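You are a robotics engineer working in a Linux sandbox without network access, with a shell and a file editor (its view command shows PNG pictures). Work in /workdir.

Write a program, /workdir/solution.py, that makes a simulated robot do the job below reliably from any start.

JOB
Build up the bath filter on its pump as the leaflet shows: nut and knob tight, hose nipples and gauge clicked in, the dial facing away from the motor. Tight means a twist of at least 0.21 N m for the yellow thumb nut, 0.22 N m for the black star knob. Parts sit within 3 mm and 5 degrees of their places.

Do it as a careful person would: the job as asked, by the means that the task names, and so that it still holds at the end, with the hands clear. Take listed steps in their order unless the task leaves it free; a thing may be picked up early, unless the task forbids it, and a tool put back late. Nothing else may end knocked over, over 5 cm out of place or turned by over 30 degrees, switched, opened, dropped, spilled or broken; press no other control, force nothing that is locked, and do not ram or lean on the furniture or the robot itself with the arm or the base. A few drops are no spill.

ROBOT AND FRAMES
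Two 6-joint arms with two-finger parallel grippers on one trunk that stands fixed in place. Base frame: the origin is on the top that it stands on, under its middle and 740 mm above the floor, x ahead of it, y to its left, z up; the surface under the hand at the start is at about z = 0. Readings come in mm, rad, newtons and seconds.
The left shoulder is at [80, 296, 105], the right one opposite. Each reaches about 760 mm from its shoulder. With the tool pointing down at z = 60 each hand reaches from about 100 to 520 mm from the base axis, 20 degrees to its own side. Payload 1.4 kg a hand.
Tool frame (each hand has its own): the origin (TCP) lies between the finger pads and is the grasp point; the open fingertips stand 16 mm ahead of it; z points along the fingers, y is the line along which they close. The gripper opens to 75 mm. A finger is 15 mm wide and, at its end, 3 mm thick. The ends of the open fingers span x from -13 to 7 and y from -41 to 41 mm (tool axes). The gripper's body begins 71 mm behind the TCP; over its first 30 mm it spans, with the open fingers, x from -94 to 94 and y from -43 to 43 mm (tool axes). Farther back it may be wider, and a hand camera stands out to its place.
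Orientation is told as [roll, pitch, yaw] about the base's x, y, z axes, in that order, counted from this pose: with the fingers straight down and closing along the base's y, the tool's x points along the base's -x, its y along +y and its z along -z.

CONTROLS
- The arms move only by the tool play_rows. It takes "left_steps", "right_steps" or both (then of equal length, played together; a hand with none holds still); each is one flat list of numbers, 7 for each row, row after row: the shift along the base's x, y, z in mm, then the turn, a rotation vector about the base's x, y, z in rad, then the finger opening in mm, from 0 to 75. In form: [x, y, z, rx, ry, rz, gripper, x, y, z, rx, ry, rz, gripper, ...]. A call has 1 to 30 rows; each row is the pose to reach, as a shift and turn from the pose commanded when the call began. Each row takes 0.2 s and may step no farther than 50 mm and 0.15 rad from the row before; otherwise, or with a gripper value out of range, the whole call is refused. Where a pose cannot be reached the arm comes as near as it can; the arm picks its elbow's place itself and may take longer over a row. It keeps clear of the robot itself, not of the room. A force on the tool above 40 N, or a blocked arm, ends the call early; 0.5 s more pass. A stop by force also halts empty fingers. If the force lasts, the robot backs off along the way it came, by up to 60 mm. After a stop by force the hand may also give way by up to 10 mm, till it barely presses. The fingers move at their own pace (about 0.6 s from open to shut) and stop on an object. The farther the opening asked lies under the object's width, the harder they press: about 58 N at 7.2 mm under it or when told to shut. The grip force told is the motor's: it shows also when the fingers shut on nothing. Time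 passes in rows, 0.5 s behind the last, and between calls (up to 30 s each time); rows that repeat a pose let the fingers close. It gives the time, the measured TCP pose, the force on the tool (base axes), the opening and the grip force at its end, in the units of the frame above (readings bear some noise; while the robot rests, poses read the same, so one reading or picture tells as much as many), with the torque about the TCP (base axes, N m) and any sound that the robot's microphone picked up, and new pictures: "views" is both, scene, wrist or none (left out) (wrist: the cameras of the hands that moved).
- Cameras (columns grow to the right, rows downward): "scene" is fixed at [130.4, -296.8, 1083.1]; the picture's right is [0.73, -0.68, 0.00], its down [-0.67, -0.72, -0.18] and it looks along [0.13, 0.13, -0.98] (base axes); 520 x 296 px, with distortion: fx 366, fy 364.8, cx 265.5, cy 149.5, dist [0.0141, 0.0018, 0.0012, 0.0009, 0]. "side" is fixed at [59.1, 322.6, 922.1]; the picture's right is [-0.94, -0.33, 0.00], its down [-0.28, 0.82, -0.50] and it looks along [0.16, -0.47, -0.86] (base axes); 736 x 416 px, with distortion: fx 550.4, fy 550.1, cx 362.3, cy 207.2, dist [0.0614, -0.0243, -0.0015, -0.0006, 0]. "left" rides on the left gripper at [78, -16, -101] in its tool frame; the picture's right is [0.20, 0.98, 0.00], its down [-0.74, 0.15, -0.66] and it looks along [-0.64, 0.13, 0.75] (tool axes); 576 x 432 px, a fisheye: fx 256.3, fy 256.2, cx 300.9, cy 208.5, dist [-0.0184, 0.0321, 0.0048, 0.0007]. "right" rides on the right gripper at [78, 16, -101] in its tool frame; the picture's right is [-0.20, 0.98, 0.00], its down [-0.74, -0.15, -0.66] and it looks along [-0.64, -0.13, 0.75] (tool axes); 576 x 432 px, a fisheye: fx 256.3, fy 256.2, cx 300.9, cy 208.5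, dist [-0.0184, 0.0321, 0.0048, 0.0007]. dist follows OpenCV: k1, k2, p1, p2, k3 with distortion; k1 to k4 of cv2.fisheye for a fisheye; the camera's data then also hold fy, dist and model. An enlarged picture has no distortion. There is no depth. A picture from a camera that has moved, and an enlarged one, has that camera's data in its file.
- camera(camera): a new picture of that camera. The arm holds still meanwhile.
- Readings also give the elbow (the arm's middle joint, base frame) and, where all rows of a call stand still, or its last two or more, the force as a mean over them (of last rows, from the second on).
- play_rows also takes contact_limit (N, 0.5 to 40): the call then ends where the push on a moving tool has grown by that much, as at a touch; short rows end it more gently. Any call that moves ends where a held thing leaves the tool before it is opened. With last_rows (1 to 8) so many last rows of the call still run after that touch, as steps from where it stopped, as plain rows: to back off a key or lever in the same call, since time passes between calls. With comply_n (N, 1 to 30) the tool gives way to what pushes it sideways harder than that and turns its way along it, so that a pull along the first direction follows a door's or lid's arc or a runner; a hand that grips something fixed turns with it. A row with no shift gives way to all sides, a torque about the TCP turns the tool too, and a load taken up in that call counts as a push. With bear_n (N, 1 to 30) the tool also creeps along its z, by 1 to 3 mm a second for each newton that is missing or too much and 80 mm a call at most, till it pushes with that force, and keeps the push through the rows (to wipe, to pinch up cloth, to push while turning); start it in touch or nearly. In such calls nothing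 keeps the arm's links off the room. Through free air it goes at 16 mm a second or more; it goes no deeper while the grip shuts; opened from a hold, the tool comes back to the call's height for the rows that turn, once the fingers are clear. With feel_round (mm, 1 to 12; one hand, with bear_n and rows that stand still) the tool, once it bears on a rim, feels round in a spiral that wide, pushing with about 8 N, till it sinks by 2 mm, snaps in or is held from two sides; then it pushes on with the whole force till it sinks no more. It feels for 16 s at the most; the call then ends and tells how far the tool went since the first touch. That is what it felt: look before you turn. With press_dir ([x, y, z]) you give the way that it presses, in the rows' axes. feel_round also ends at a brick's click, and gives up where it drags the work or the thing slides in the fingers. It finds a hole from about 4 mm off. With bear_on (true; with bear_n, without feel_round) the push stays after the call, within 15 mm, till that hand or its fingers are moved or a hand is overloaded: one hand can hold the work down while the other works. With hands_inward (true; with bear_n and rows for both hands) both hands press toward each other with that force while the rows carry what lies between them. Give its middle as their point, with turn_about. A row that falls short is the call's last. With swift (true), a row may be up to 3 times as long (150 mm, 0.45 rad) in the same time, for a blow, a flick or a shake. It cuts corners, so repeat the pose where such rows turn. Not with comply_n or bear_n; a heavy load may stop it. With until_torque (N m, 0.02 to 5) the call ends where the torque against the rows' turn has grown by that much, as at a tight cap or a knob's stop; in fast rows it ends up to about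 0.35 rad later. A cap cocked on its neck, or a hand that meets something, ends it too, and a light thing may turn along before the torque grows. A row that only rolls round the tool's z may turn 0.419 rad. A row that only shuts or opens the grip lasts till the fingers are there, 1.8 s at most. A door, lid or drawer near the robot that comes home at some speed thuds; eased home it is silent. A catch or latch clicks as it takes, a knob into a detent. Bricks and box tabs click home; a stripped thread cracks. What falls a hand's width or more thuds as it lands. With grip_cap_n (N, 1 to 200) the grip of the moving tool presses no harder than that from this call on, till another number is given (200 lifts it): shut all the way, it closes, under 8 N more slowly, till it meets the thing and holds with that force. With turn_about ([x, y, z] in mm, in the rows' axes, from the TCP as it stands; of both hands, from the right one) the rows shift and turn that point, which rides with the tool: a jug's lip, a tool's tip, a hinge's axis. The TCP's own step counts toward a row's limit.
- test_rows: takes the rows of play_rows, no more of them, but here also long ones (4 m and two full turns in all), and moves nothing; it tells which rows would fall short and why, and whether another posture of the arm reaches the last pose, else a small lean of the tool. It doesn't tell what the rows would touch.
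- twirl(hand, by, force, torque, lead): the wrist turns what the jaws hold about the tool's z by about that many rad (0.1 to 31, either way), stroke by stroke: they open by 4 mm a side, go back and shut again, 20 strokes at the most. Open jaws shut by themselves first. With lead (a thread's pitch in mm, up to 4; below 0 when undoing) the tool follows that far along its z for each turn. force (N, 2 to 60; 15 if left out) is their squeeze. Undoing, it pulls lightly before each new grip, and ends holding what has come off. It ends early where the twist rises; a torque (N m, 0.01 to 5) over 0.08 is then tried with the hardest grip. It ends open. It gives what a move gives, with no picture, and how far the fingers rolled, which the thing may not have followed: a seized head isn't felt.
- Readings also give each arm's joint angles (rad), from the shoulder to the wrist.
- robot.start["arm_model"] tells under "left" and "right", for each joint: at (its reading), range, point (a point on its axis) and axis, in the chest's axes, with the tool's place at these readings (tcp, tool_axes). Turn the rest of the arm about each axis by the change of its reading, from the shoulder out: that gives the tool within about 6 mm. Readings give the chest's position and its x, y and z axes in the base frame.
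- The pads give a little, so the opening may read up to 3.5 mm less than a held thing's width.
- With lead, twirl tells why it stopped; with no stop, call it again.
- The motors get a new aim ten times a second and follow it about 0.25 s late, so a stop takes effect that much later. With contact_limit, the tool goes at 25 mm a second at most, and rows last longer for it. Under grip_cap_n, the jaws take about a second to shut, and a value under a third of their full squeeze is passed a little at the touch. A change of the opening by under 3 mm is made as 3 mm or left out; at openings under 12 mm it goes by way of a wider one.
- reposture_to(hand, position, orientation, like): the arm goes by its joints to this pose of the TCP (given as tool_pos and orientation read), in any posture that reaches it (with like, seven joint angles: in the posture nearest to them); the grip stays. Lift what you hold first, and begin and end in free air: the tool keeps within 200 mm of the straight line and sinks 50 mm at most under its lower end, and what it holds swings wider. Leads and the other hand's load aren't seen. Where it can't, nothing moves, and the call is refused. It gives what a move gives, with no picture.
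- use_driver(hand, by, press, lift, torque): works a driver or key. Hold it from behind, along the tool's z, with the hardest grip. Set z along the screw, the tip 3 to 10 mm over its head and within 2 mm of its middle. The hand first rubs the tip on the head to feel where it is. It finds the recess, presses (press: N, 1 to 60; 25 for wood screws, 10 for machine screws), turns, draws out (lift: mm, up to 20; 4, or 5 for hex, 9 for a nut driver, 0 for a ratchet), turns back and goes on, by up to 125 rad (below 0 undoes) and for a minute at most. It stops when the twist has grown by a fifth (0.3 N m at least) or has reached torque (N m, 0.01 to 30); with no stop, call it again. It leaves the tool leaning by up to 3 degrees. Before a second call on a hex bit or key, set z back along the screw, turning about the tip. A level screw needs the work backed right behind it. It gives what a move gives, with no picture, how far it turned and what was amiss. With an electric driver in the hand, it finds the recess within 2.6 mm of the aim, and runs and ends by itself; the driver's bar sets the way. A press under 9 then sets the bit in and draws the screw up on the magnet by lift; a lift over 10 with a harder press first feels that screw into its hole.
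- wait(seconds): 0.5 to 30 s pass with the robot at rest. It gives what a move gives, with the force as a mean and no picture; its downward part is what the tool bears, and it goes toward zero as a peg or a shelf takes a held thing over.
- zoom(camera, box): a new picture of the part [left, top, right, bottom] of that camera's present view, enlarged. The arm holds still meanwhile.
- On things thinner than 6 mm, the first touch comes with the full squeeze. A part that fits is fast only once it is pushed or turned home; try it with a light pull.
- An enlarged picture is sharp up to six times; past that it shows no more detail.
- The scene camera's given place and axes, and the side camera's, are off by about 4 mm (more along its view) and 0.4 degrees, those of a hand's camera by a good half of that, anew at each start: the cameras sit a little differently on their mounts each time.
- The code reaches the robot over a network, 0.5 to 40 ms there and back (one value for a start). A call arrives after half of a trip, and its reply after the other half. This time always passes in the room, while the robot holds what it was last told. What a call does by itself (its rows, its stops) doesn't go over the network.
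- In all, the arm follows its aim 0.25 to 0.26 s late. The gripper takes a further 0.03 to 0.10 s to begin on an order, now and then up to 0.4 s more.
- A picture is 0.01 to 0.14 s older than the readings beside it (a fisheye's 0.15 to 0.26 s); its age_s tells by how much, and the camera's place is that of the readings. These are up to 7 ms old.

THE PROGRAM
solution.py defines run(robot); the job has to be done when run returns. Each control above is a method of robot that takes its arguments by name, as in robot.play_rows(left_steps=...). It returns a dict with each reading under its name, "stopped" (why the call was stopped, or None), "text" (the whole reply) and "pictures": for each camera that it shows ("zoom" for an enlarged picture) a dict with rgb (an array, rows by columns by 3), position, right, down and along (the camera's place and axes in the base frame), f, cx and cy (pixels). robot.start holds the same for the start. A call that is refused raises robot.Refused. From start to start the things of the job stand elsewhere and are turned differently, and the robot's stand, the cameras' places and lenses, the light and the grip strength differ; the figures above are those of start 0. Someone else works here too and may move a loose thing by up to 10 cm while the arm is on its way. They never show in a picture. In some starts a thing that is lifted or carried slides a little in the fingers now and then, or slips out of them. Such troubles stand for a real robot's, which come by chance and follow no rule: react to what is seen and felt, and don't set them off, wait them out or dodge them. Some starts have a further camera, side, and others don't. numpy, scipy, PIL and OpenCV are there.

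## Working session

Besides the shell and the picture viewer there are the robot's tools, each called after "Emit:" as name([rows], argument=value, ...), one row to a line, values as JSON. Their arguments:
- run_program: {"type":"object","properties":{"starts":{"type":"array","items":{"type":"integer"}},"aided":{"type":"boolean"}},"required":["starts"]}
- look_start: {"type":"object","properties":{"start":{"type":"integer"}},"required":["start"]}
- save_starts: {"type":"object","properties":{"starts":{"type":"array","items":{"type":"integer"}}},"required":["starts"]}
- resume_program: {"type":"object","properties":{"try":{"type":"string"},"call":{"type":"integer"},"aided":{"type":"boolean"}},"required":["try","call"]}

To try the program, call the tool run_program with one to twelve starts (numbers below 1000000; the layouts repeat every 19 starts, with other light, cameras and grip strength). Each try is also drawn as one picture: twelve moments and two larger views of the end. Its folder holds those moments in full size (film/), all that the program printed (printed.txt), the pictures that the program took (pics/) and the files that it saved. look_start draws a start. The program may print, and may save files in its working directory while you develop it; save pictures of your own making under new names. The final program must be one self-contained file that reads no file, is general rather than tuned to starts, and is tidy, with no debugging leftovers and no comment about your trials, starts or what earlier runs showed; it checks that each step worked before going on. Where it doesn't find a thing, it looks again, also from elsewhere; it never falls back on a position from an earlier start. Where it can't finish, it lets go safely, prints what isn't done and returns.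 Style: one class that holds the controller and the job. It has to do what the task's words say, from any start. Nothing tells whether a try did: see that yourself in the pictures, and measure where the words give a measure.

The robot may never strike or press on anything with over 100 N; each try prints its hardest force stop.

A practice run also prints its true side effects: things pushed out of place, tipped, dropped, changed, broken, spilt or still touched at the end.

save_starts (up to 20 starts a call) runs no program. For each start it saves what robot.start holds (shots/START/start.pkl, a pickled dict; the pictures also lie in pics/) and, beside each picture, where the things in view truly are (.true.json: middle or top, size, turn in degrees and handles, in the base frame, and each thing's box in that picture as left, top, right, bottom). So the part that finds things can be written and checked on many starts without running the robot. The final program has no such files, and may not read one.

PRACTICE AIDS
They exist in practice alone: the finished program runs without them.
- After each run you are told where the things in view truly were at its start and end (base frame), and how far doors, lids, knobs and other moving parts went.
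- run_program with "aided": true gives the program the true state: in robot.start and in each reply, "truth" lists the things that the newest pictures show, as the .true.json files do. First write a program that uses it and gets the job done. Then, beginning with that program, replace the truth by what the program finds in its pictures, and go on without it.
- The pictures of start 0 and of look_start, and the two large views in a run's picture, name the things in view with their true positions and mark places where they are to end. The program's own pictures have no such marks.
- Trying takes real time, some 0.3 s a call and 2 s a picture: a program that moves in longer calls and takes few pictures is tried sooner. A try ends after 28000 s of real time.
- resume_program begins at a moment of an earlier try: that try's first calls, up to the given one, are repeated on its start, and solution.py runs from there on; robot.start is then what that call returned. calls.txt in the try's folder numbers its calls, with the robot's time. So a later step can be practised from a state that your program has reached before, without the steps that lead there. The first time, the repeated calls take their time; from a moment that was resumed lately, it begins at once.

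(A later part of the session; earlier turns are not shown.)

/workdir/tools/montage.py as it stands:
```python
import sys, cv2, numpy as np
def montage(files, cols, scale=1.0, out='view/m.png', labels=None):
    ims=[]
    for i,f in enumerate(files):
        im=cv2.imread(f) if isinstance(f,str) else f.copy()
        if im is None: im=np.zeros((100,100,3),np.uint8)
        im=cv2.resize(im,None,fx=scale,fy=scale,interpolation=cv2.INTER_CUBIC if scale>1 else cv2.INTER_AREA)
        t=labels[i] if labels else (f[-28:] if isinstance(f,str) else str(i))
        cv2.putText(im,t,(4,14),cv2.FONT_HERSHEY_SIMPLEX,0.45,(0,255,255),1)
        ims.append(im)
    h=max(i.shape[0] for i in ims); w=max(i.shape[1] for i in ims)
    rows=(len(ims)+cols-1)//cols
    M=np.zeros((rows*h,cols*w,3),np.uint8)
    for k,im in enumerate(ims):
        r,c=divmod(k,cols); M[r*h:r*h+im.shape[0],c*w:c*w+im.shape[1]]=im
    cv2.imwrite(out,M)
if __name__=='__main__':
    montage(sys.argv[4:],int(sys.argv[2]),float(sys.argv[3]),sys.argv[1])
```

```bash
cd /workdir; cat dev/p4b_find.py dev/p7_survey.py
```

```text
# Finding things in a view straight down

def colour_maps(view):
    """How well each pixel has each of the parts' colours, judged against the bench's own colour."""
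    near = project(view.lens, view.camera, [(x, y, 0) for x in range(60, 480, 12) for y in range(-480, 400, 12)])
    near = near[within(view.hidden, near) & (sample(view.hidden, near) == 0)]
    seen = sample(view.tones, near) if len(near) > 100 else view.tones[view.hidden == 0]
    view.bench = np.median(seen[seen[:, 1] >= np.percentile(seen[:, 1], 40)], 0)
    light, warm, green = np.moveaxis(view.tones - view.bench, -1, 0).astype(np.float32)

    def over(value, soft):
        return np.clip(0.5 + value / soft, 0, 1)

    grey = over(-warm - 0.12, 0.12) * over(warm + 0.62, 0.15)
    return {"red": over(-green - 0.17, 0.15), "yellow": over(green - 0.1, 0.1), "blue": over(-warm - 0.68, 0.3),
            "light": grey * over(light + 0.12, 0.2), "dark": grey * over(0.1 - light, 0.2), "clear": 1 + 0 * light}


def edge_maps(view):
    """The doubled direction of the edge at each pixel, as two maps that fade where there is none."""
    dy, dx = np.gradient(view.tones, axis=(0, 1))
    xx, xy, yy = (dx * dx).sum(2), (dx * dy).sum(2), (dy * dy).sum(2)
    weight = (view.hidden == 0) / (xx + yy + 0.02 ** 2)
    return np.float32((xx - yy) * weight), np.float32(2 * xy * weight)


def gathered(view, image, points, weights):
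    """At each pixel, the weighted mean of an image over points that are laid round it."""
    eye = view.camera[:3, 3]
    offsets = points[:, :2] * (1, -1) * view.lens["f"] / (eye[2] - points[:, 2:3])
    half = int(np.abs(offsets).max()) + 3
    kernel = np.zeros((2 * half + 1,) * 2, np.float32)
    np.add.at(kernel, tuple(np.round(offsets[:, ::-1] + half).astype(int).T), weights / len(points))
    return cv2.filter2D(np.float32(image), -1, kernel, borderType=cv2.BORDER_CONSTANT)


def edge_score(view, maps, edges):
    doubled = -2 * np.arctan2(edges[:, 4], edges[:, 3]) + np.pi
    return gathered(view, maps[0], edges, np.cos(doubled)) + gathered(view, maps[1], edges, np.sin(doubled))


def find_pump(view):
    """The pump's pose from its two rings and its deck's edges, or None."""
    colours = colour_maps(view)
    decal = np.vstack([ring(UP * DECK, radius, 24) for radius in (8, 11, 2.5, 16)])
    scores = (gathered(view, colours[name], decal, np.repeat([2, 2, -1, -3], 24)) for name in ("red", "blue"))
    reds, blues = ([unproject(view, pixel, DECK) for pixel in peaks(score, 0.35, 8)] for score in scores)
    guesses = [flat_pose(*(red + blue)[:2] / 2, 0, bearing(red - blue)) @ pose((0, -60, 0))
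               for red in reds for blue in blues if abs(np.linalg.norm(red - blue) - 42) < 6]
    fits = [fit(view, lambda eye: DECK_EDGES, guess, np.diag([4, 4, 0.1, 1e-3, 1e-3, 0.07]) ** 2, reach=7)
            for guess in guesses]
    best = max(fits, key=lambda each: each.support, default=None)
    return flat_pose(*best.pose[:2, 3], 0, bearing(best.pose[:3, 0])) if best and best.support > 0.45 else None


def find_leaflet(view, pump):
    """The leaflet's pose from the lower edge of its sheet, which stands behind the pump, or None."""
    paper = np.clip((view.tones[..., 0] - view.bench[0] - 0.25) / 0.15, -1, 1) * (view.hidden == 0)
    bands = ((line((4, -208, 0), (4, 208, 0), 100), 1), (line((-5, -208, 0), (-5, 208, 0), 100), -1),
             (line((4, 214, 0), (4, 270, 0), 25), -1), (line((4, -214, 0), (4, -270, 0), 25), -1))
    points, weights = np.vstack([band for band, _ in bands]), np.hstack([[sign] * len(band) for band, sign in bands])
    window = np.zeros_like(view.hidden)
    corners = carry(pump, [(110, -250, 0), (290, -250, 0), (290, 250, 0), (110, 250, 0)])
    cv2.fillConvexPoly(window, project(view.lens, view.camera, corners).astype(np.int32), 1)
    best, frame = 0.3, None
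    for yaw in bearing(pump[:3, 0]) + np.arange(-20, 20.1, 1.25) * DEG:
        score = gathered(view, paper, carry(flat_pose(0, 0, 0, yaw), points[:, :3]), weights) * window
        if score.max() > best:
            best = score.max()
            frame = flat_pose(*unproject(view, np.unravel_index(score.argmax(), score.shape)[::-1], 0), yaw)
    return frame


def lying_pose(view, colour, kind, place):
    """How well and in which pose a fitting's outline (a gauge's stem) fits the colour round a place."""
    along = np.arange(2, 53, 2.5)
    wall = np.interp(along, (15, 16, 29, 30), (5, 9.5, 9.5, 5.4))
    rows = [(0 * along, side * (wall + more), along, weight + 0 * along)
            for side in (-1, 1) for more, weight in ((-2.5, 2), (2.5, -2))]
    marks = np.vstack([np.transpose(row) for row in rows] + [[(0, y, z, -4) for y in (-3, 0, 3) for z in (-3, 57)]])
    span = np.arange(-6, 7.0)
    if kind == "gauge":
        marks, span = np.array([(0, y, z, 1) for y in (-3, 3) for z in range(3, 24, 2)], float), np.zeros(1)
    shifts = np.stack(np.meshgrid(span, span), -1).reshape(-1, 2)
    frames = [resting(kind, *(place + heading(yaw) * (ANCHOR[kind] - MIDDLE[kind]))[:2], yaw)
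              for yaw in np.arange(0, 360, 5) * DEG]
    scores = np.array([sample(colour, shifts[:, None] + project(view.lens, view.camera, carry(frame, marks[:, :3])))
                       @ marks[:, 3] / len(marks) for frame in frames])
    turn, shift = np.unravel_index(ndimage.gaussian_filter1d(scores, 1.5, 0, mode="wrap").argmax(), scores.shape)
    return scores[turn, shift], shifted(frames[turn], np.r_[shifts[shift] * (1, -1), 0] * PLAN_STEP)


def sleeve_pose(view, pixel):
    """How well and where the sleeve fits a ring that is either its top or its foot."""
    spread = np.diag([4, 4, 0.1, 1e-3, 1e-3, 1e-3]) ** 2
    found = max((fit(view, edges_of("sleeve"), resting("sleeve", *unproject(view, pixel, height)[:2]), spread)
                 for height in (0, HEIGHT["sleeve"])), key=lambda each: each.support)
    return found.support, found.pose


def find_parts(view, barred):
    """Things on the bench that look like parts, the likeliest first; none with its middle on a barred pixel."""
    colours, maps, found = colour_maps(view), edge_maps(view), []
    for kind, (rims, radii, tints) in FACES.items():
        top = HEIGHT[kind] * (0.6 if kind == "nipple" else 1)
        face = np.vstack([ring(UP * top, radius, 16)[:, :3] for radius in radii])
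        edges = [ring(UP * top, radius, int(4 * radius)) for radius in rims]
        shape = edge_score(view, maps, np.vstack(edges)) if edges else 1.0
        for tint in tints:
            scores = shape * gathered(view, colours[tint], face, 1) * (barred == 0)
            for pixel in peaks(scores + 1e-3 * cv2.blur(scores, (9, 9)), 0.3, 8, 8):
                place, score = unproject(view, pixel, top) * (1, 1, 0), scores[pixel[1], pixel[0]]
                frame = pose(place)
                if kind in FITTINGS:
                    match, frame = lying_pose(view, colours["yellow" if kind == "gauge" else tint], kind, place)
                    score *= 1.2 * match
                elif kind == "sleeve":
                    match, frame = sleeve_pose(view, pixel)
                    score = (score + match) / 2
                tone = np.median(sample(view.tones, project(view.lens, view.camera, face + place)), 0) - view.bench
                found.append(SimpleNamespace(kind=kind, tint=tint, pose=frame, pixel=pixel, tone=tone, score=score,
                                             fitted=False, shiny=False))
    kept = []
    for each in sorted(found, key=lambda each: -each.score):
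        if all(np.linalg.norm(each.pixel - other.pixel) > 16 and apart(each, other) > 20 for other in kept):
            kept.append(each)
    return kept


def mirrors(view, frame):
    """Whether a light disc's side takes on the bench's colour, as steel does; None where the side is hidden."""
    eye = view.camera[:3, 3]
    ways = np.array([heading(bearing(eye - frame[:3, 3]) + turn) for turn in np.linspace(-0.8, 0.8, 15)])
    warmth = []
    for radius, height in ((23, 4), (16, 8), (29, 0)):
        points = frame[:3, 3] + radius * ways + height * UP
        pixels = project(view.lens, view.camera, points)
        shown = within(view.hidden, pixels) & (sample(view.hidden, pixels) == 0) & ~blocked(view.screens, eye, points)
        if shown.sum() < 6:
            return None
        warmth.append(np.median(sample(view.tones, pixels[shown])[:, 1]))
    side, top, bench = warmth
    return bench - side < 0.43 * (bench - top)


def stem_turned(view, frame):
    """A lying gauge's pose, turned about its round case till its stem covers the most brass."""
    def silhouette(frame, hulls):
        marks = SimpleNamespace(lens=view.lens, camera=view.camera, hidden=np.zeros_like(view.hidden))
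        cover(marks, [carry(frame, hull) for hull in hulls], 0)
        return marks.hidden > 0

    *stem, case = hull_points(SHAPES["gauge"])
    dial, free = carry(frame, UP * DIAL), (view.hidden == 0) & ~silhouette(frame, [case])
    brass = np.clip(((view.tones - np.median(view.tones[free], 0)) / (0.5, 0.25, 0.1)).max(2) - 1, -1, 1) * free
    brass *= (np.linalg.norm(dial - view.camera[:3, 3]) / view.lens["f"]) ** 2
    turn = max(range(-40, 41), key=lambda turn: brass[silhouette(swung(frame, dial, UP * turn * DEG), stem)].sum()
               - 12 * (turn != 0))
    return swung(frame, dial, UP * turn * DEG)


# Seen from above: the radii of a part's round edges, those at which its colour shows, and its colours

FACES = {"disc": ((22.8, 6.8), (11, 18), ("blue", "light", "dark")), "nut": ((15.6, 6.6), (9, 13), ("yellow",)),
         "lid": ((29, 5), (12, 23), ("light",)), "knob": ((17,), (3, 11), ("dark",)),
         "sleeve": ((26.3, 30.3), (10,), ("clear",)), "nipple": ((), (3, 7), ("red", "blue")),
         "gauge": ((20,), (3, 13), ("dark",))}
ANCHOR = {"nipple": 22.4, "gauge": DIAL}

    # Surveying the bench

    def fold(self, hand):
        rest = forward(self.base[hand], RESTING)[0]
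        miss = step_between(self.tool(hand), rest)
        if np.linalg.norm(miss[:3]) > 25 or np.linalg.norm(miss[3:]) > 0.15:
            self.travel(hand, rest)

    def aloft(self, hand, swing, reach, lean, turn=0.0):
        """A pose high over the bench. The swing and the turn count away from the other arm."""
        swing, turn = np.sign(self.foot[hand][1]) * np.array([swing, turn])
        return pose(self.foot[hand] + reach * heading(swing) + (165 + 2 * lean) * UP, tool_axes(swing + turn, lean * DEG))

    def stretch(self, hand, tools):
        """Goes to the first of these poses that has room round it. False where none has."""
        probes, solids = self.probes(hand, OPEN), self.solids(hand)
        return any(self.easiest(hand, [[tool]], probes, solids)[0] < 8 and self.try_travel(hand, tool, OPEN)
                   for tool in tools)

    def rise(self, hand):
        """Takes the hand up and back from where it starts, before anything is known of the bench."""
        tool = self.tool(hand)
        out = unit((tool[:3, 3] - self.foot[hand]) * (1, 1, 0))
        self.play(hand, [swung(shifted(tool, 70 * UP - 25 * out), tool[:3, 3] + 70 * UP, 0.3 * np.cross(out, UP))])
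        self.fold(hand)

    def overview(self):
        """Enlarged pictures from the fixed camera that together show the bench within the arms' reach."""
        lens = self.lens["scene"]
        whole = np.array(lens["size"], float)
        spots = np.array([(x, y, 0) for x in range(-180, 830, 40) for y in range(-1000, 1001, 40)], float)
        spots = spots[np.min([np.linalg.norm(spots - foot, axis=1) for foot in self.foot.values()], 0) < 730]
        pixels = project(lens, camera_pose(lens), spots)
        low, high = np.clip(pixels.min(0), 0, whole), np.clip(pixels.max(0), 0, whole)
        tile = whole * min(1.25 * lens["f"] / lens["position"][2], 0.5)
        counts = np.ceil((high - low) / (0.93 * tile)).astype(int)
        shots = []
        for left in np.linspace(low[0], high[0] - tile[0], counts[0]):
            for top in np.linspace(low[1], high[1] - tile[1], counts[1]):
                box = np.clip([(left, top), (left, top) + tile], 0, whole)
                if ((pixels > box[0]) & (pixels < box[1])).all(1).any():
                    picture = self.call("zoom", camera="scene", box=box.ravel().tolist())["pictures"]["zoom"]
                    shots.append((picture, self.scene_error @ camera_pose(picture)))
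        return plan_view(shots, (-200, -900), (850, 900))

    def shadow(self, hand, joints, eye):
        """Circles (x, y, z, radius) on the bench that the arm hides from an eye."""
        tool, points, _ = forward(self.base[hand], joints)
        probes = self.probes(hand, OPEN)
        balls = np.vstack([link_probes(points), np.r_[points[1], 50], np.r_[points[2], 62],
                           np.c_[carry(tool, probes[:, :3]), np.maximum(probes[:, 3], 6)]])
        balls = balls[balls[:, 2] + balls[:, 3] + 20 < eye[2]]
        return (balls - np.r_[eye, 0]) * eye[2] / (eye[2] - balls[:, 2:3]) + np.r_[eye, 0]

    def shaded(self, hand, tool):
        """The spots that the arm hides from the fixed camera, or nearly hides, with its tool in this pose."""
        circles = self.shadow(hand, inverse(self.base[hand], tool), self.lens["scene"]["position"])
        return (np.linalg.norm(SPOTS[:, None] - circles[:, :3], axis=2) < circles[:, 3] + 45).any(1)

    def barred(self, view):
        """Where no loose part can be seen in a view straight down."""
        marks = SimpleNamespace(lens=view.lens, camera=view.camera, hidden=np.ones_like(view.hidden))
        corners = project(view.lens, view.camera, carry(self.pump, BENCH))
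        cv2.fillConvexPoly(marks.hidden, corners.astype(np.int32), 0)
        solids = pump_solids(self.pump)[:2] + bench_solids(self.pump)[3:] + stand_solids(self.foot)
        solids += [] if self.leaflet is None else leaflet_solids(self.leaflet)
        solids += [solid for part in self.parts if part.fitted for solid in shape_solids(part.kind, part.pose)]
        cover(marks, [solid_corners(solid) for solid in solids], 0)
        for hand in HANDS:
            for *centre, radius in self.shadow(hand, self.joints(hand), view.camera[:3, 3]):
                pixel = project(view.lens, view.camera, centre)[0].astype(int)
                cv2.circle(marks.hidden, tuple(pixel), int(radius / PLAN_STEP), 1, -1)
        return marks.hidden | view.hidden

    def loose(self):
        return [part for part in self.parts if not part.fitted and not any(part is load for load in self.load.values())]

    def note(self, view, kinds=tuple(FACES)):
        """Takes in what a view straight down shows of the pump, the leaflet and the loose parts of these kinds."""
        colours = colour_maps(view)
        if self.pump is None:
            self.pump = find_pump(view)
            if self.pump is None:
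                return
        if self.leaflet is None:
            self.leaflet = find_leaflet(view, self.pump)
        barred = self.barred(view)
        room = cv2.distanceTransform(1 - barred, cv2.DIST_L2, 3) * PLAN_STEP
        bare = np.float32((1 - np.max([colours[tint] for tint in colours if tint != "clear"], 0)) * (barred == 0))
        self.bare |= sample(cv2.blur(bare, (41, 41)), project(view.lens, view.camera, SPOTS)) > 0.85
        seen = [part for part in find_parts(view, barred) if part.kind in kinds]
        loose = [part for part in self.loose() if part.kind in kinds]
        for part in seen:
            part.score *= 0.7 ** sum(part.kind == other.kind and apart(part, other) < 15 for other in self.refuted)
        for part in loose:
            pixel = project(view.lens, view.camera, middle(part))
            gone = sample(room, pixel)[0] > SIZE[part.kind] and sample(cv2.blur(bare, (15, 15)), pixel)[0] > 0.7
            if not gone and not any(other.score > SURE and apart(part, other) < 25 for other in seen):
                seen.append(part)
        self.parts = [part for part in self.parts if not any(part is other for other in loose)]
        for part in sorted(seen, key=lambda part: -part.score):
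            needed = any((step.kind, step.tint) == (part.kind, part.tint) and self.candidates(step)[1]
                         for step in self.steps)
            if part.score > (0.4 if needed else SURE) and not any(overlap(part, other) for other in self.loose()):
                self.parts.append(part)

    def candidates(self, step, least=0.0):
        """The likeliest parts with the look of this step's part, and how many more there should be."""
        look = step.kind, step.tint
        wanted = sum((each.kind, each.tint) == look for each in self.steps)
        alike = [part for part in self.loose() if (part.kind, part.tint) == look and part.score > least]
        alike = sorted(alike, key=lambda part: -part.score)[:wanted]
        return alike, wanted - len(alike)

    def overviews(self):
        """Views from the fixed camera: with folded arms, and then with the arms off what they have hidden so far."""
        hidden = (np.abs(carry(invert(self.pump), SPOTS)[:, :2]) < (380, 600)).all(1)
        for hand in HANDS:
            self.fold(hand)
        for _ in range(5):
            still = hidden & np.any([self.shaded(hand, self.tool(hand)) for hand in HANDS], 0)
            if still.sum() == hidden.sum():
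                return
            yield self.overview()
            hidden = still
            for hand in HANDS:
                tools = [self.aloft(hand, swing, reach, lean) for swing in np.linspace(-1.4, 1.4, 9)
                         for reach, lean in ((170, 30), (330, 30), (480, 45))]
                now, *counts = (hidden[self.shaded(hand, tool)].sum() for tool in [self.tool(hand)] + tools)
                self.stretch(hand, [tools[k] for k in np.argsort(counts) if counts[k] < now])

    def glances(self):
        """Views from the hands' cameras, all round each arm."""
        for hand in HANDS:
            for swing, turn in ((0, 0), (-0.8, 0), (-0.8, 1.2), (-1.5, 0), (0.8, -1.2), (0.8, 0), (1.5, 0)):
                self.use(hand)
                if self.stretch(hand, [self.aloft(hand, swing, 230, lean, turn) for lean in (10, 15, 22)]):
                    yield self.glance(hand)

    def glance(self, hand):
        """What a hand's camera sees of the bench, as a view straight down."""
        picture, camera = self.call("camera", camera=hand)["pictures"][hand], self.camera(hand)
        own = make_view(picture, camera)
        cover(own, [carry(self.tool(hand), hull) for hull in hand_hulls(self.width(hand))])
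        view = plan_view([(picture, camera)], camera[:2, 3] - 400, camera[:2, 3] + 400)
        mask = plan_view([(picture | {"rgb": np.dstack([255 * own.hidden] * 3)}, camera)],
                         camera[:2, 3] - 400, camera[:2, 3] + 400)
        view.hidden |= mask.lens["rgb"][..., 0] > 0
        return view

    def survey(self):
        """Finds the pump, the leaflet and as many of the parts as the fixed camera can show."""
        self.note(self.overview())
        for hand in HANDS:
            self.rise(hand)
        # The walls are known only with the pump, so till then the arms swing toward each other.
        for swing, hand in ((swing, hand) for swing in (-1.1, -0.55) for hand in HANDS):
            if self.pump is None:
                self.fold(HANDS[hand == "left"])
                self.stretch(hand, [self.aloft(hand, swing, 300, 30)])
                self.note(self.overview())
        if self.pump is None:
            raise RuntimeError("the pump is not to be seen")
        for view in self.overviews():
            self.note(view)
            if not any(self.candidates(step, SURE)[1] for step in self.steps):
                break

    def locate(self, step):
        """The parts that may serve for a step, searched for where they aren't known for sure."""
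        def known(least):
            alike, missing = self.candidates(step, least)
            return [] if missing and least and step.matt else alike

        for view in () if known(SURE) else self.overviews():
            self.note(view)
            if known(SURE):
                break
        else:
            misled = any(part.kind == step.kind for part in self.refuted)
            for view in self.glances() if not known(SURE) and (misled or self.candidates(step)[1]) else ():
                self.note(view, [step.kind])
                if known(SURE):
                    break
        alike = known(SURE) or known(0)
        if step.matt:
            alike = sorted((part for part in alike if not part.shiny), key=lambda part: -part.tone[2])[:1]
        if not alike:
            raise RuntimeError(f"the {step.name} is not to be seen")
        return alike

    def use(self, hand):
        """Folds the other arm away and, the first time, learns this arm's errors from looks at the pump."""
        self.fold(HANDS[hand == "left"])
        if hand in self.calibrated:
            return
        outward, looks = bearing(self.pump[:3, 3] - self.foot[hand]), 0
        options = [(back, lean, share) for back, lean in ((40, 25), (100, 30), (170, 38), (260, 45), (360, 50))
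                   for share in (1, 0.5, 0.2)]
        for turn in (0.2, -0.7, 1.1, -0.3, 0.6):
            runs = [[pose(self.pump[:3, 3] + 210 * UP - back * heading(outward + share * turn),
                          tool_axes(outward + share * turn, lean * DEG))] for back, lean, share in options]
            cost, best = self.easiest(hand, runs, self.probes(hand, OPEN), self.solids(hand),
                                      [back / 60 + 4 * (1 - share) for back, _, share in options])
            if cost < np.inf and looks < 3:
                self.travel(hand, runs[best][0], OPEN)
                if not looks:
                    self.see_fingers(hand)
                looks += self.see_pump(hand) is not None
        self.calibrated.add(hand)
```

```bash
cd /workdir; sed -n 153,245p runs/032_start75/v.txt | cut -c1-200; ls runs/032_start75 | grep -v '^f[0-9]' | tr '\n' ' '; ls runs/032_start75/pics | head -20
```

```text
== checkpoint 363 t=563.3 lid
pump [283.94 195.18] 0 leaflet True
parts blue nipple 28,82 1.05 h99 | dark gauge 275,47 1.03 h115 | red nipple 129,-206 0.81 h180 | dark knob 85,-137 0.76
pump [283.94 195.18] 0 leaflet True
parts blue nipple 28,82 1.05 h105 | dark gauge 275,47 1.03 h115 | red nipple 129,-206 0.79 h180 | dark knob 85,-137 0.75
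pump [283.94 195.18] 0 leaflet True
parts blue nipple 28,82 1.05 h105 | dark gauge 275,47 1.03 h115 | red nipple 129,-206 0.79 h180 | dark knob 85,-137 0.75
pump [283.94 195.18] 0 leaflet True
parts blue nipple 28,82 1.05 h105 | dark gauge 275,47 1.03 h115 | red nipple 129,-206 0.79 h180 | dark knob 85,-137 0.75
pump [283.94 195.18] 0 leaflet True
parts blue nipple 28,82 1.05 h105 | dark gauge 275,47 1.03 h115 | red nipple 129,-206 0.79 h180 | dark knob 85,-137 0.75 | light lid 491,348 0.41
pump [283.94 195.18] 0 leaflet True
parts blue nipple 28,82 1.05 h105 | dark gauge 275,47 1.03 h115 | red nipple 129,-206 0.79 h180 | dark knob 85,-137 0.75 | light lid 491,348 0.41
pump [283.94 195.18] 0 leaflet True
parts blue nipple 28,82 1.05 h105 | dark gauge 275,47 1.03 h115 | red nipple 129,-206 0.79 h180 | dark knob 85,-137 0.75 | light lid 491,348 0.41
   [439] fit85 see_fingers  step [ 0.62 -0.4  -2.  ] [-0.2  -0.4   0.09] sup 0.94 n 122 sur 1.6
   [440] fit86 see_pump  step [ 8.92 11.12 17.97] [-0.31 -4.96 -0.87] sup 0.67 n 130 sur 4.8
   [443] fit87 see_fingers  step [0.01 0.03 0.11] [ 0.   -0.1   0.16] sup 0.93 n 123 sur 0.7
   [444] fit88 see_pump  step [ 9.38 19.19 20.33] [ 1.37 -4.69 -0.49] sup 0.97 n 183 sur 4.0
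   [447] fit89 see_pump  step [ 2.33 -0.4  -1.57] [-0.01  0.15 -0.3 ] sup 0.88 n 138 sur 2.9
   [450] fit90 see_pump  step [0.31 0.66 0.4 ] [-0.09 -0.09 -0.01] sup 0.97 n 187 sur 1.1
pump [283.48 195.33] 0 leaflet True
parts blue nipple 27,83 1.05 h104 | dark gauge 274,47 1.03 h114 | red nipple 128,-206 0.79 h179 | dark knob 84,-137 0.75 | light lid 491,348 0.41
pump [283.48 195.33] 0 leaflet True
parts blue nipple 27,83 1.05 h104 | dark gauge 274,47 1.03 h114 | red nipple 128,-206 0.79 h179 | dark knob 84,-137 0.75 | light lid 491,348 0.41
pump [283.48 195.33] 0 leaflet True
parts blue nipple 27,83 1.05 h104 | dark gauge 274,47 1.03 h114 | red nipple 128,-206 0.79 h179 | dark knob 84,-137 0.75 | light lid 491,348 0.41
pump [283.48 195.33] 0 leaflet True
parts blue nipple 27,83 1.05 h104 | dark gauge 274,47 1.03 h114 | red nipple 128,-206 0.79 h179 | dark knob 84,-137 0.75 | light lid 491,348 0.41
PLAN lid [491.58 348.02] left lean 26 cost 1.3  (0.3s)
   [467] fit91 see_loose lid step [19.72 -4.34 -0.22] [-0.03  0.    0.41] sup 0.22 n 195 sur 1.7
!! lid: the lid is not where it was
pump [283.48 195.33] 0 leaflet True
parts blue nipple 28,82 1.06 h99 | dark gauge 275,47 1.05 h115 | red nipple 128,-205 0.83 h180 | dark knob 84,-137 0.76
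  [485] t=703 recover -> None
pump [283.48 195.33] 0 leaflet True
parts blue nipple 28,82 1.06 h99 | dark gauge 275,47 1.05 h115 | red nipple 128,-205 0.83 h180 | dark knob 84,-137 0.75
pump [283.48 195.33] 0 leaflet True
parts blue nipple 28,82 1.06 h99 | dark gauge 275,47 1.06 h115 | red nipple 128,-205 0.82 h180 | dark knob 84,-137 0.75
pump [283.48 195.33] 0 leaflet True
parts blue nipple 28,82 1.06 h99 | dark gauge 275,47 1.05 h115 | red nipple 128,-205 0.82 h180 | dark knob 84,-137 0.75
pump [283.48 195.33] 0 leaflet True
parts blue nipple 28,82 1.06 h99 | dark gauge 275,47 1.05 h115 | red nipple 128,-205 0.83 h180 | dark knob 84,-137 0.75
pump [283.48 195.33] 0 leaflet True
parts blue nipple 28,82 1.06 h99 | dark gauge 275,47 1.06 h115 | red nipple 128,-205 0.84 h180 | dark knob 84,-137 0.75
pump [283.48 195.33] 0 leaflet True
parts blue nipple 28,82 1.06 h99 | dark gauge 275,47 1.06 h115 | red nipple 128,-205 0.84 h180 | dark knob 84,-137 0.75
pump [283.48 195.33] 0 leaflet True
parts blue nipple 28,82 1.06 h99 | dark gauge 275,47 1.06 h115 | red nipple 128,-205 0.84 h180 | dark knob 84,-137 0.75
pump [283.48 195.33] 0 leaflet True
parts blue nipple 28,82 1.06 h99 | dark gauge 275,47 1.06 h115 | red nipple 128,-205 0.84 h180 | dark knob 84,-137 0.75
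pump [283.48 195.33] 0 leaflet True
parts blue nipple 28,82 1.06 h99 | dark gauge 275,47 1.06 h115 | red nipple 128,-205 0.84 h180 | dark knob 84,-137 0.75
pump [283.48 195.33] 0 leaflet True
parts blue nipple 28,82 1.06 h99 | dark gauge 275,47 1.06 h115 | red nipple 128,-205 0.84 h180 | dark knob 84,-137 0.75
pump [283.48 195.33] 0 leaflet True
parts blue nipple 28,82 1.06 h99 | dark gauge 275,47 1.06 h115 | red nipple 128,-205 0.84 h180 | dark knob 84,-137 0.75
pump [283.48 195.33] 0 leaflet True
parts blue nipple 28,82 1.06 h99 | dark gauge 275,47 1.06 h115 | red nipple 128,-205 0.84 h180 | dark knob 84,-137 0.75
pump [283.48 195.33] 0 leaflet True
parts blue nipple 28,82 1.06 h99 | dark gauge 275,47 1.06 h115 | red nipple 128,-205 0.84 h180 | dark knob 84,-137 0.75
!! lid: the lid is not to be seen
pump [283.48 195.33] 0 leaflet True
parts blue nipple 28,82 1.06 h99 | dark gauge 275,47 1.05 h115 | red nipple 128,-205 0.83 h180 | dark knob 84,-137 0.76
  [622] t=885 recover -> None
pump [283.48 195.33] 0 leaflet True
parts blue nipple 28,82 1.06 h99 | dark gauge 275,47 1.05 h115 | red nipple 128,-205 0.83 h180 | dark knob 84,-137 0.76
pump [283.48 195.33] 0 leaflet True
parts blue nipple 28,82 1.06 h99 | dark gauge 275,47 1.05 h115 | red nipple 128,-205 0.82 h180 | dark knob 84,-137 0.76
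pump [283.48 195.33] 0 leaflet True
parts blue nipple 28,82 1.06 h99 | dark gauge 275,47 1.06 h115 | red nipple 128,-205 0.82 h180 | dark knob 84,-137 0.76
pump [283.48 195.33] 0 leaflet True
parts blue nipple 28,82 1.06 h99 | dark gauge 275,47 1.05 h115 | red nipple 128,-205 0.83 h180 | dark knob 84,-137 0.75
pump [283.48 195.33] 0 leaflet True
parts blue nipple 28,82 1.06 h99 | dark gauge 275,47 1.05 h115 | red nipple 128,-205 0.83 h180 | dark knob 84,-137 0.75
pump [283.48 195.33] 0 leaflet True
parts blue nipple 28,82 1.06 h99 | dark gauge 275,47 1.05 h115 | red nipple 128,-205 0.83 h180 | dark knob 84,-137 0.75
pump [283.48 195.33] 0 leaflet True
parts blue nipple 28,82 1.06 h99 | dark gauge 275,47 1.05 h115 | red nipple 128,-205 0.83 h180 | dark knob 84,-137 0.75
pump [283.48 195.33] 0 leaflet True
parts blue nipple 28,82 1.06 h99 | dark gauge 275,47 1.05 h115 | red nipple 128,-205 0.83 h180 | dark knob 84,-137 0.75
pump [283.48 195.33] 0 leaflet True
parts blue nipple 28,82 1.06 h99 | dark gauge 275,47 1.05 h115 | red nipple 128,-205 0.83 h180 | dark knob 84,-137 0.75
pump [283.48 195.33] 0 leaflet True
parts blue nipple 28,82 1.06 h99 | dark gauge 275,47 1.05 h115 | red nipple 128,-205 0.83 h180 | dark knob 84,-137 0.75
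pump [283.48 195.33] 0 leaflet True
parts blue nipple 28,82 1.06 h99 | dark gauge 275,47 1.05 h115 | red nipple 128,-205 0.83 h180 | dark knob 84,-137 0.75
pump [283.48 195.33] 0 leaflet True
parts blue nipple 28,82 1.06 h99 | dark gauge 275,47 1.05 h115 | red nipple 128,-205 0.83 h180 | dark knob 84,-137 0.75
!! lid: the lid is not to be seen
pump [283.48 195.33] 0 leaflet True
parts blue nipple 28,82 1.06 h99 | dark gauge 275,47 1.06 h115 | red nipple 128,-205 0.83 h180 | dark knob 84,-137 0.76
  [744] t=1052 recover -> None
calls.txt cp112.pkl cp135.pkl cp160.pkl cp182.pkl cp204.pkl cp226.pkl cp339.pkl cp363.pkl cp77.pkl film film.png log.pkl pics plan1005.jpg plan1020.jpg plan1039.jpg plan1060.jpg plan1079.jpg plan1086.jpg plan1089.jpg plan1092.jpg plan1095.jpg plan1100.jpg plan1103.jpg plan1106.jpg plan1109.jpg plan15.jpg plan36.jpg plan380.jpg plan400.jpg plan418.jpg plan425.jpg plan428.jpg plan431.jpg plan434.jpg plan453.jpg plan456.jpg plan459.jpg plan462.jpg plan485.jpg plan500.jpg plan519.jpg plan540.jpg plan55.jpg plan559.jpg plan576.jpg plan581.jpg plan584.jpg plan587.jpg plan590.jpg plan595.jpg plan598.jpg plan601.jpg plan604.jpg plan622.jpg plan637.jpg plan656.jpg plan677.jpg plan696.jpg plan703.jpg plan706.jpg plan709.jpg plan712.jpg plan717.jpg plan720.jpg plan723.jpg plan726.jpg plan744.jpg plan75.jpg plan759.jpg plan778.jpg plan799.jpg plan818.jpg plan835.jpg plan842.jpg plan845.jpg plan848.jpg plan851.jpg plan856.jpg plan859.jpg plan862.jpg plan865.jpg plan883.jpg plan898.jpg plan917.jpg plan938.jpg plan957.jpg plan964.jpg plan967.jpg plan970.jpg plan973.jpg plan978.jpg plan981.jpg plan984.jpg plan987.jpg printed.txt solution.py v.txt 000_left.json
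000_left.png
000_right.json
000_right.png
000_scene.json
000_scene.png
000_side.json
000_side.png
001_zoom.json
001_zoom.png
002_zoom.json
002_zoom.png
003_zoom.json
003_zoom.png
004_zoom.json
004_zoom.png
005_zoom.json
005_zoom.png
006_zoom.json
006_zoom.png
```

```bash
cd /workdir; python tools/montage.py view/a.png 3 0.55 runs/032_start75/plan15.jpg runs/032_start75/plan36.jpg runs/032_start75/plan380.jpg runs/032_start75/plan400.jpg runs/032_start75/plan456.jpg runs/032_start75/plan459.jpg
```

```text
(no output)
```

View /workdir/view/a.png

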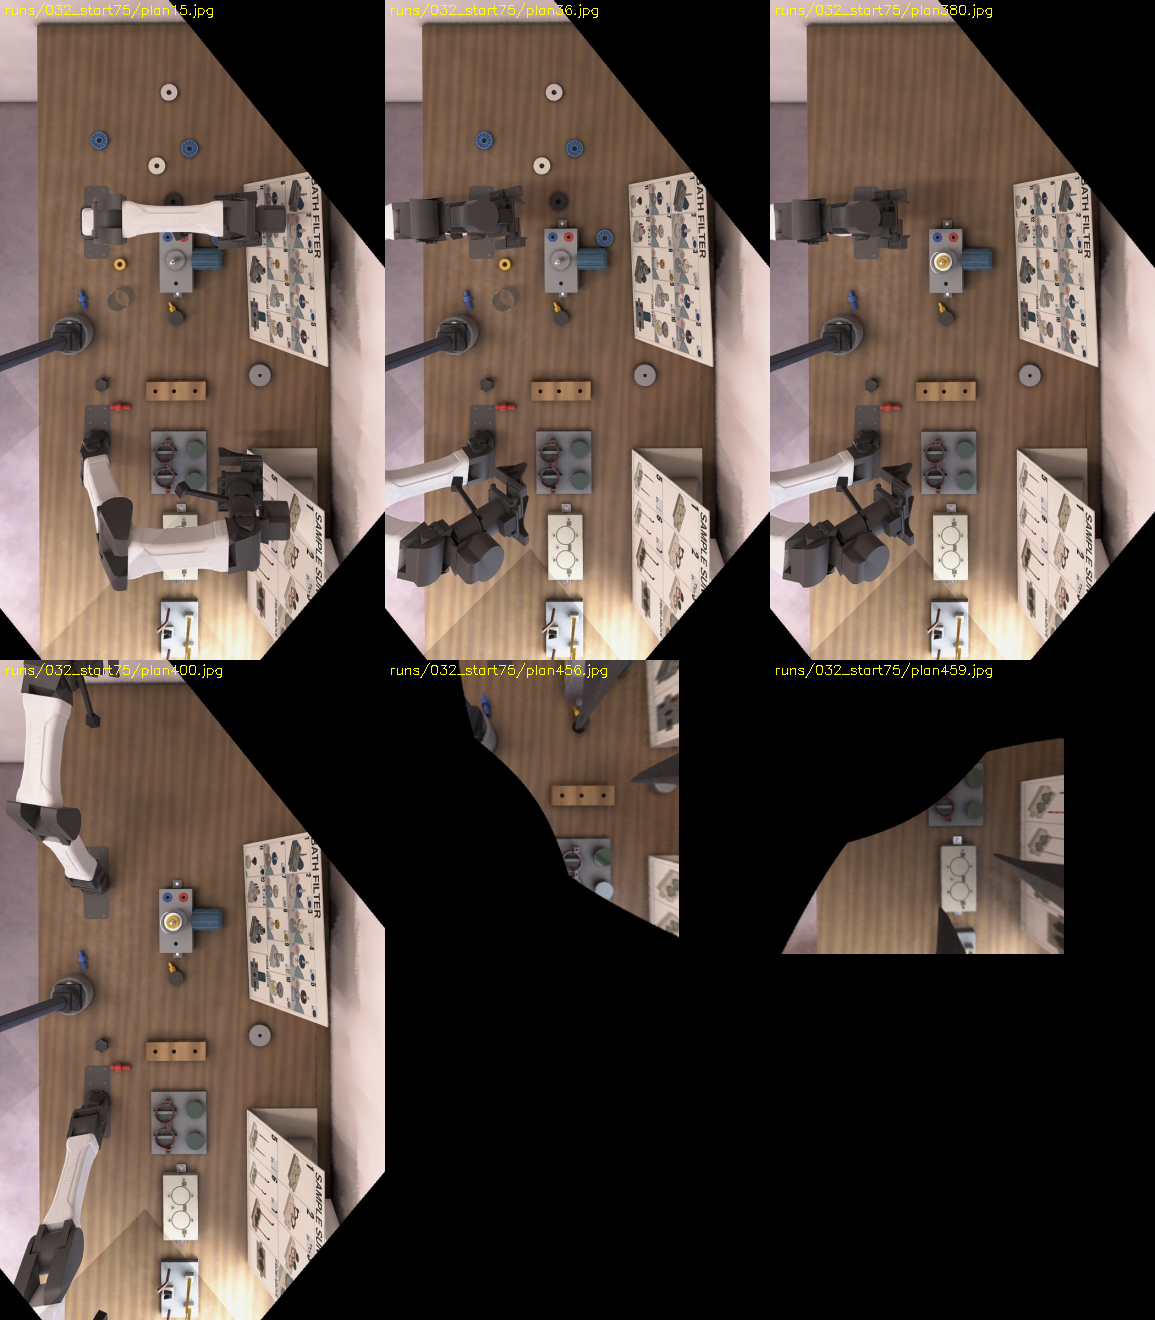

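```bash
cd /workdir; cat tools/devrun.py; cat tools/surv.py | head -60; cat tools/lib.py
```

```text
"""Development wrapper: logging, overlays and checkpoints around the job code."""
import os,sys,pickle,time,json
os.environ.setdefault('OMP_NUM_THREADS','1')
sys.path.insert(0,'/workdir/tools')
import lib
from lib import *
import builtins
_V=[None]
def print(*a,**k):
    if PROXY[0] is None: return builtins.print(*a,**k)
    if _V[0] is None: _V[0]=open('v.txt','a',buffering=1)
    builtins.print(*a,file=_V[0])
def say(*a):
    builtins.print(*a)
    if PROXY[0] is not None: print('!!',*a)
lib.print=say
class Proxy:
    limit=1300
    def __init__(s,robot): s.r=robot; s.start=robot.start; s.Refused=robot.Refused; s.n=0; s.log=[]; s.truth=robot.start.get('truth'); s.verbose=False; s.spent={}
    def __getattr__(s,name):
        def f(**k):
            if s.n>s.limit: raise KeyError('call limit')
            t=time.time(); r=getattr(s.r,name)(**k); s.n+=1; c=s.spent.setdefault(name,[0,0]); c[0]+=1; c[1]+=time.time()-t
            if r.get('truth') is not None: s.truth=r['truth']
            s.log.append((s.n,name,k,{a:b for a,b in r.items() if a not in('pictures',)}))
            if r.get('stopped'): print(f'   [{s.n}] STOP',r['stopped'])
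            for l in r['text'].split('\n'):
                if any(w in l.lower() for w in('sound','click','thud','crack','heard','short')): print(f'   [{s.n}] TEXT',l)
            return r
        return f
FITS=[]; PROXY=[None]
_fit=lib.best_fit
def logged_fit(view,shape,guess,spread,search,enough,tries,reach=2.5):
    f=_fit(view,shape,guess,spread,search,enough,tries,reach); who=sys._getframe(1).f_code.co_name
    if who in('<genexpr>','<listcomp>'): who=sys._getframe(2).f_code.co_name
    if who in('find_pump','sleeve_pose') or PROXY[0] is None: return f
    n=PROXY[0].n; k=len(FITS)
    loc=sys._getframe(1).f_locals; part=loc.get('part'); nm=getattr(part,'kind','')
    print(f'   [{n}] fit{k} {who} {nm} step',f.step[:3],np.degrees(f.step[3:]),'sup %.2f n %d sur %.1f'%(f.support,f.count,f.surprise))
    FITS.append(dict(n=n,who=who,name=nm,kind=getattr(part,'kind',''),lens={a:b for a,b in view.lens.items() if a!='rgb'},camera=view.camera,hidden=np.packbits(view.hidden),screens=view.screens,guess=guess,spread=spread,search=search,reach=reach,pose=f.pose,support=f.support,width=PROXY[0].b.width(view.hand) if hasattr(view,'hand') else 0))
    rgb=view.lens['rgb']; im=overlay(view.lens,view.camera,[(shape,f.pose,(0,255,0))],gain=float(np.clip(110/rgb.mean(),1,2.2)),view=view)
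    cs,_=cv2.findContours(view.hidden,cv2.RETR_LIST,cv2.CHAIN_APPROX_SIMPLE); cv2.drawContours(im,cs,-1,(255,0,255),1)
    cv2.putText(im,f'{who} {nm} {f.support:.2f}',(4,im.shape[0]-8),0,.6,(0,255,255),2)
    cv2.imwrite(f'f{k:03d}.jpg',im)
    if not os.path.exists(f'r{n:04d}.npy'): pass
    return f
lib.best_fit=best_fit=logged_fit
def begin(robot,resume=None):
    p=Proxy(robot); PROXY[0]=p
    if resume:
        d=pickle.load(open(resume,'rb')); b=Builder.__new__(Builder); b.__dict__.update(d['b']); b.robot=p; p.n=d['n']
        b.state.update({k:v for k,v in robot.start.items() if k!='pictures'})
    else: b=Builder(p)
    p.b=b
    return b,p
def checkpoint(b,tag=''):
    p=b.robot; pickle.dump(dict(n=p.n,b={k:v for k,v in b.__dict__.items() if k not in('robot','survey')}),open(f'cp{p.n}.pkl','wb'))
    print(f'== checkpoint {p.n} t={b.state["t"]} {tag}')
def finish(b):
    pickle.dump(dict(fits=FITS,log=b.robot.log),open('log.pkl','wb'))
    for h in HANDS:
        e=b.errors[b.unknowns(h)]; print('errors',h,np.degrees(e[:9]),e[9:12],np.degrees(e[12:15]),'base',e[15:18],np.degrees(e[18:]))
    print('scene_error',b.scene_error[:2,3],'pump',None if b.pump is None else b.pump[:2,3])
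    print('time',{k:(v[0],round(v[1])) for k,v in b.robot.spent.items()},'cpu %d'%time.process_time())
NAMES={'blue filter grid':('blue grid','disc'),'white filter disc':('white disc','disc'),'black carbon disc':('carbon disc','disc'),'steel press plate':('steel plate','disc'),'clear filter sleeve':('sleeve','sleeve'),'grey filter lid':('lid','lid'),'yellow thumb nut':('nut','nut'),'black star knob':('knob','knob'),'red hose nipple':('red nipple','nipple'),'blue hose nipple':('blue nipple','nipple'),'pressure gauge':('gauge','gauge')}
def truth_things(start):
    import glob
    T={}
    for f in glob.glob(f'/workdir/shots/{start}/pics/*.true.json'):
        for t in json.load(open(f))['things']: T[(t['name'],tuple(t['centre']))]=t
    return list(T.values())
def truth_pose(t):
    name,kind=NAMES[t['name']]; c=t['centre']
    if kind in('nipple','gauge'):
        return flat_pose(c[0],c[1],9.7 if kind=='nipple' else 10,(t['yaw']-90)*DEG)@pose(axes=rotation([0,np.pi/2,0]))@pose((0,0,-27 if kind=='nipple' else -33.4))
    return flat_pose(c[0],c[1],0,0)
def use_truth(b,start):
    for t in truth_things(start):
        if t['name'] in NAMES:
            name,kind=NAMES[t['name']]; b.parts.append(SimpleNamespace(name=name,kind=kind,tint=TINT[name],pose=truth_pose(t),fitted=False,score=1.0,tone=np.array([0,0,name=='white disc'])))
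        c=t['centre']
        if t['name']=='fittings holder': b.pump=flat_pose(c[0],c[1],0,(t['yaw']+90)*DEG)@pose((5,355,0))
        if t['name']=='filter leaflet': b.leaflet=flat_pose(c[0],c[1],0,(t['yaw']+90)*DEG)@pose((-97,0,0))
def report(b,h,tag=''):
    s=b.state; print(f'  {tag} t={s["t"]} tool',b.tool(h)[:3,3],'F',s[h+'_force'],'T',s[h+'_wrist_torque'],'w',s[h+'_grip_width'],s[h+'_finger_force'])

TINT={'blue grid':'blue','white disc':'light','carbon disc':'dark','steel plate':'light','sleeve':'clear','lid':'light','nut':'yellow','knob':'dark','red nipple':'red','blue nipple':'blue','gauge':'dark'}
def inventory(b):
    print('pump',b.pump[:2,3],round(np.degrees(bearing(b.pump[:3,0]))),'leaflet',b.leaflet is not None)
    print('parts',' | '.join('%s %s %d,%d %.2f'%(q.tint,q.kind,*middle(q)[:2],q.score)+(' h%d'%np.degrees(bearing(-q.pose[:3,2])) if q.kind in FITTINGS else '') for q in b.loose()))
_plan=Builder.plan
def logged_plan(self,step,parts):
    t=time.time(); p=_plan(self,step,parts)
    if p is None: print('PLAN none',step.name); return p
    print('PLAN',step.name,middle(p.part)[:2],p.hand,'lean',p.way.lean,'cost %.1f'%p.cost,'' if p.spot is None else 'via %s'%carry(p.spot,UP*MIDDLE[step.kind])[:2],'(%.1fs)'%(time.time()-t))
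    return p
Builder.plan=logged_plan

def traced(name):
    f=getattr(Builder,name)
    def g(self,*a,**k):
        r=f(self,*a,**k)
        print('  [%d] t=%.0f %s ->'%(getattr(self.robot,'n',0),self.state['t'],name),*[('%.2f'%x if isinstance(x,float) else x) for x in (r if isinstance(r,tuple) else [r]) if not isinstance(x,(np.ndarray,SimpleNamespace))],
              *( ['%s lean %.0f turn %.0f cost %.1f'%(r.hand,r.lean/DEG,r.turn/DEG,r.cost)] if name=='plan_turn' else []))
        return r
    setattr(Builder,name,g)
for _n in('overlook','pick','lower','insert','see_standing','plan_turn','straddle','put_down','recover','screw','push_home','aim','drag'): traced(_n)
_do=Builder.do
def logged_do(self,step):
    checkpoint(self,step.name); _do(self,step)
Builder.do=logged_do
_note=Builder.note
def logged_note(self,view,*a):
    _note(self,view,*a); inventory(self) if self.pump is not None else None
    cv2.imwrite('plan%d.jpg'%self.robot.n,view.lens['rgb'][...,::-1]) if PROXY[0] is not None else None
Builder.note=logged_note
def whole(robot,resume=None):
    import traceback
    b,p=begin(robot,resume); t0=time.time()
    if resume: b.survey=lambda:None
    try: b.build()
    except Exception: say(traceback.format_exc()[-900:])
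    b.__dict__.pop('survey',None)
    finish(b); say('left:',len(b.steps),'real %d s'%(time.time()-t0))
from devrun import *
import glob,re
def runs():
    return sorted(glob.glob('/workdir/runs/*/survey.pkl'),key=lambda f:(int(re.search(r'start(\d+)',f).group(1)),f))
def load(f):
    s=int(re.search(r'start(\d+)',f).group(1)); D=pickle.load(open(f,'rb'))
    T={(t['name'],tuple(t['centre'])):t for t in truth_things(s%19)}
    for d in D:
        tr=d['truth']; tr=tr['things'] if isinstance(tr,dict) else tr
        for t in tr or []: T[(t['name'],tuple(t['centre']))]=t
    return s,D,list(T.values())
def ortho(pics,z,mm=1.5,x=(-200,850),y=(-850,800)):
    X,Y=np.meshgrid(np.arange(x[1],x[0],-mm),np.arange(y[1],y[0],-mm),indexing='ij')
    P=np.c_[X.ravel(),Y.ravel(),np.full(X.size,z)]; out=np.zeros(X.shape+(3,),np.uint8)
    for p in pics:
        px=project(p,camera_pose(p),P).reshape(X.shape+(2,)); m=within(p['rgb'][...,0],px,0)
        out[m]=sample(p['rgb'],px)[m]
    return out
def pv(d): return plan_view([(p,camera_pose(p)) for p in d['tiles']],(-200,-900),(850,900))
class R: pass
def builder(s,d=None):
    r=R(); r.start=pickle.load(open(f'/workdir/shots/{s%19}/start.pkl','rb')); b=Builder(r)
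    if d: b.state.update(d['state'])
    return b
import glob, os
_src=''.join(open(f).read() for f in sorted(glob.glob('/workdir/dev/p*.py')))
exec(compile(_src,'/workdir/dev/all.py','exec'))
open('/workdir/dev/all.py','w').write(_src)
np.set_printoptions(precision=2,suppress=True,linewidth=200)
def overlay(pic,camera,items,gain=1.6,scale=1,view=None):
    im=np.clip(pic['rgb'][:,:,::-1]*gain,0,255).astype(np.uint8).copy()
    im=cv2.resize(im,None,fx=scale,fy=scale,interpolation=cv2.INTER_CUBIC)
    v=view or make_view(pic,camera)
    for edges_of,frame,col in items:
        _,px,_=seen_edges(v,edges_of,frame)
        for p in px: cv2.circle(im,tuple(int(round(x)) for x in ((p+.5)*scale-.5)*8),8,col,-1,cv2.LINE_AA,3)
    return im
```

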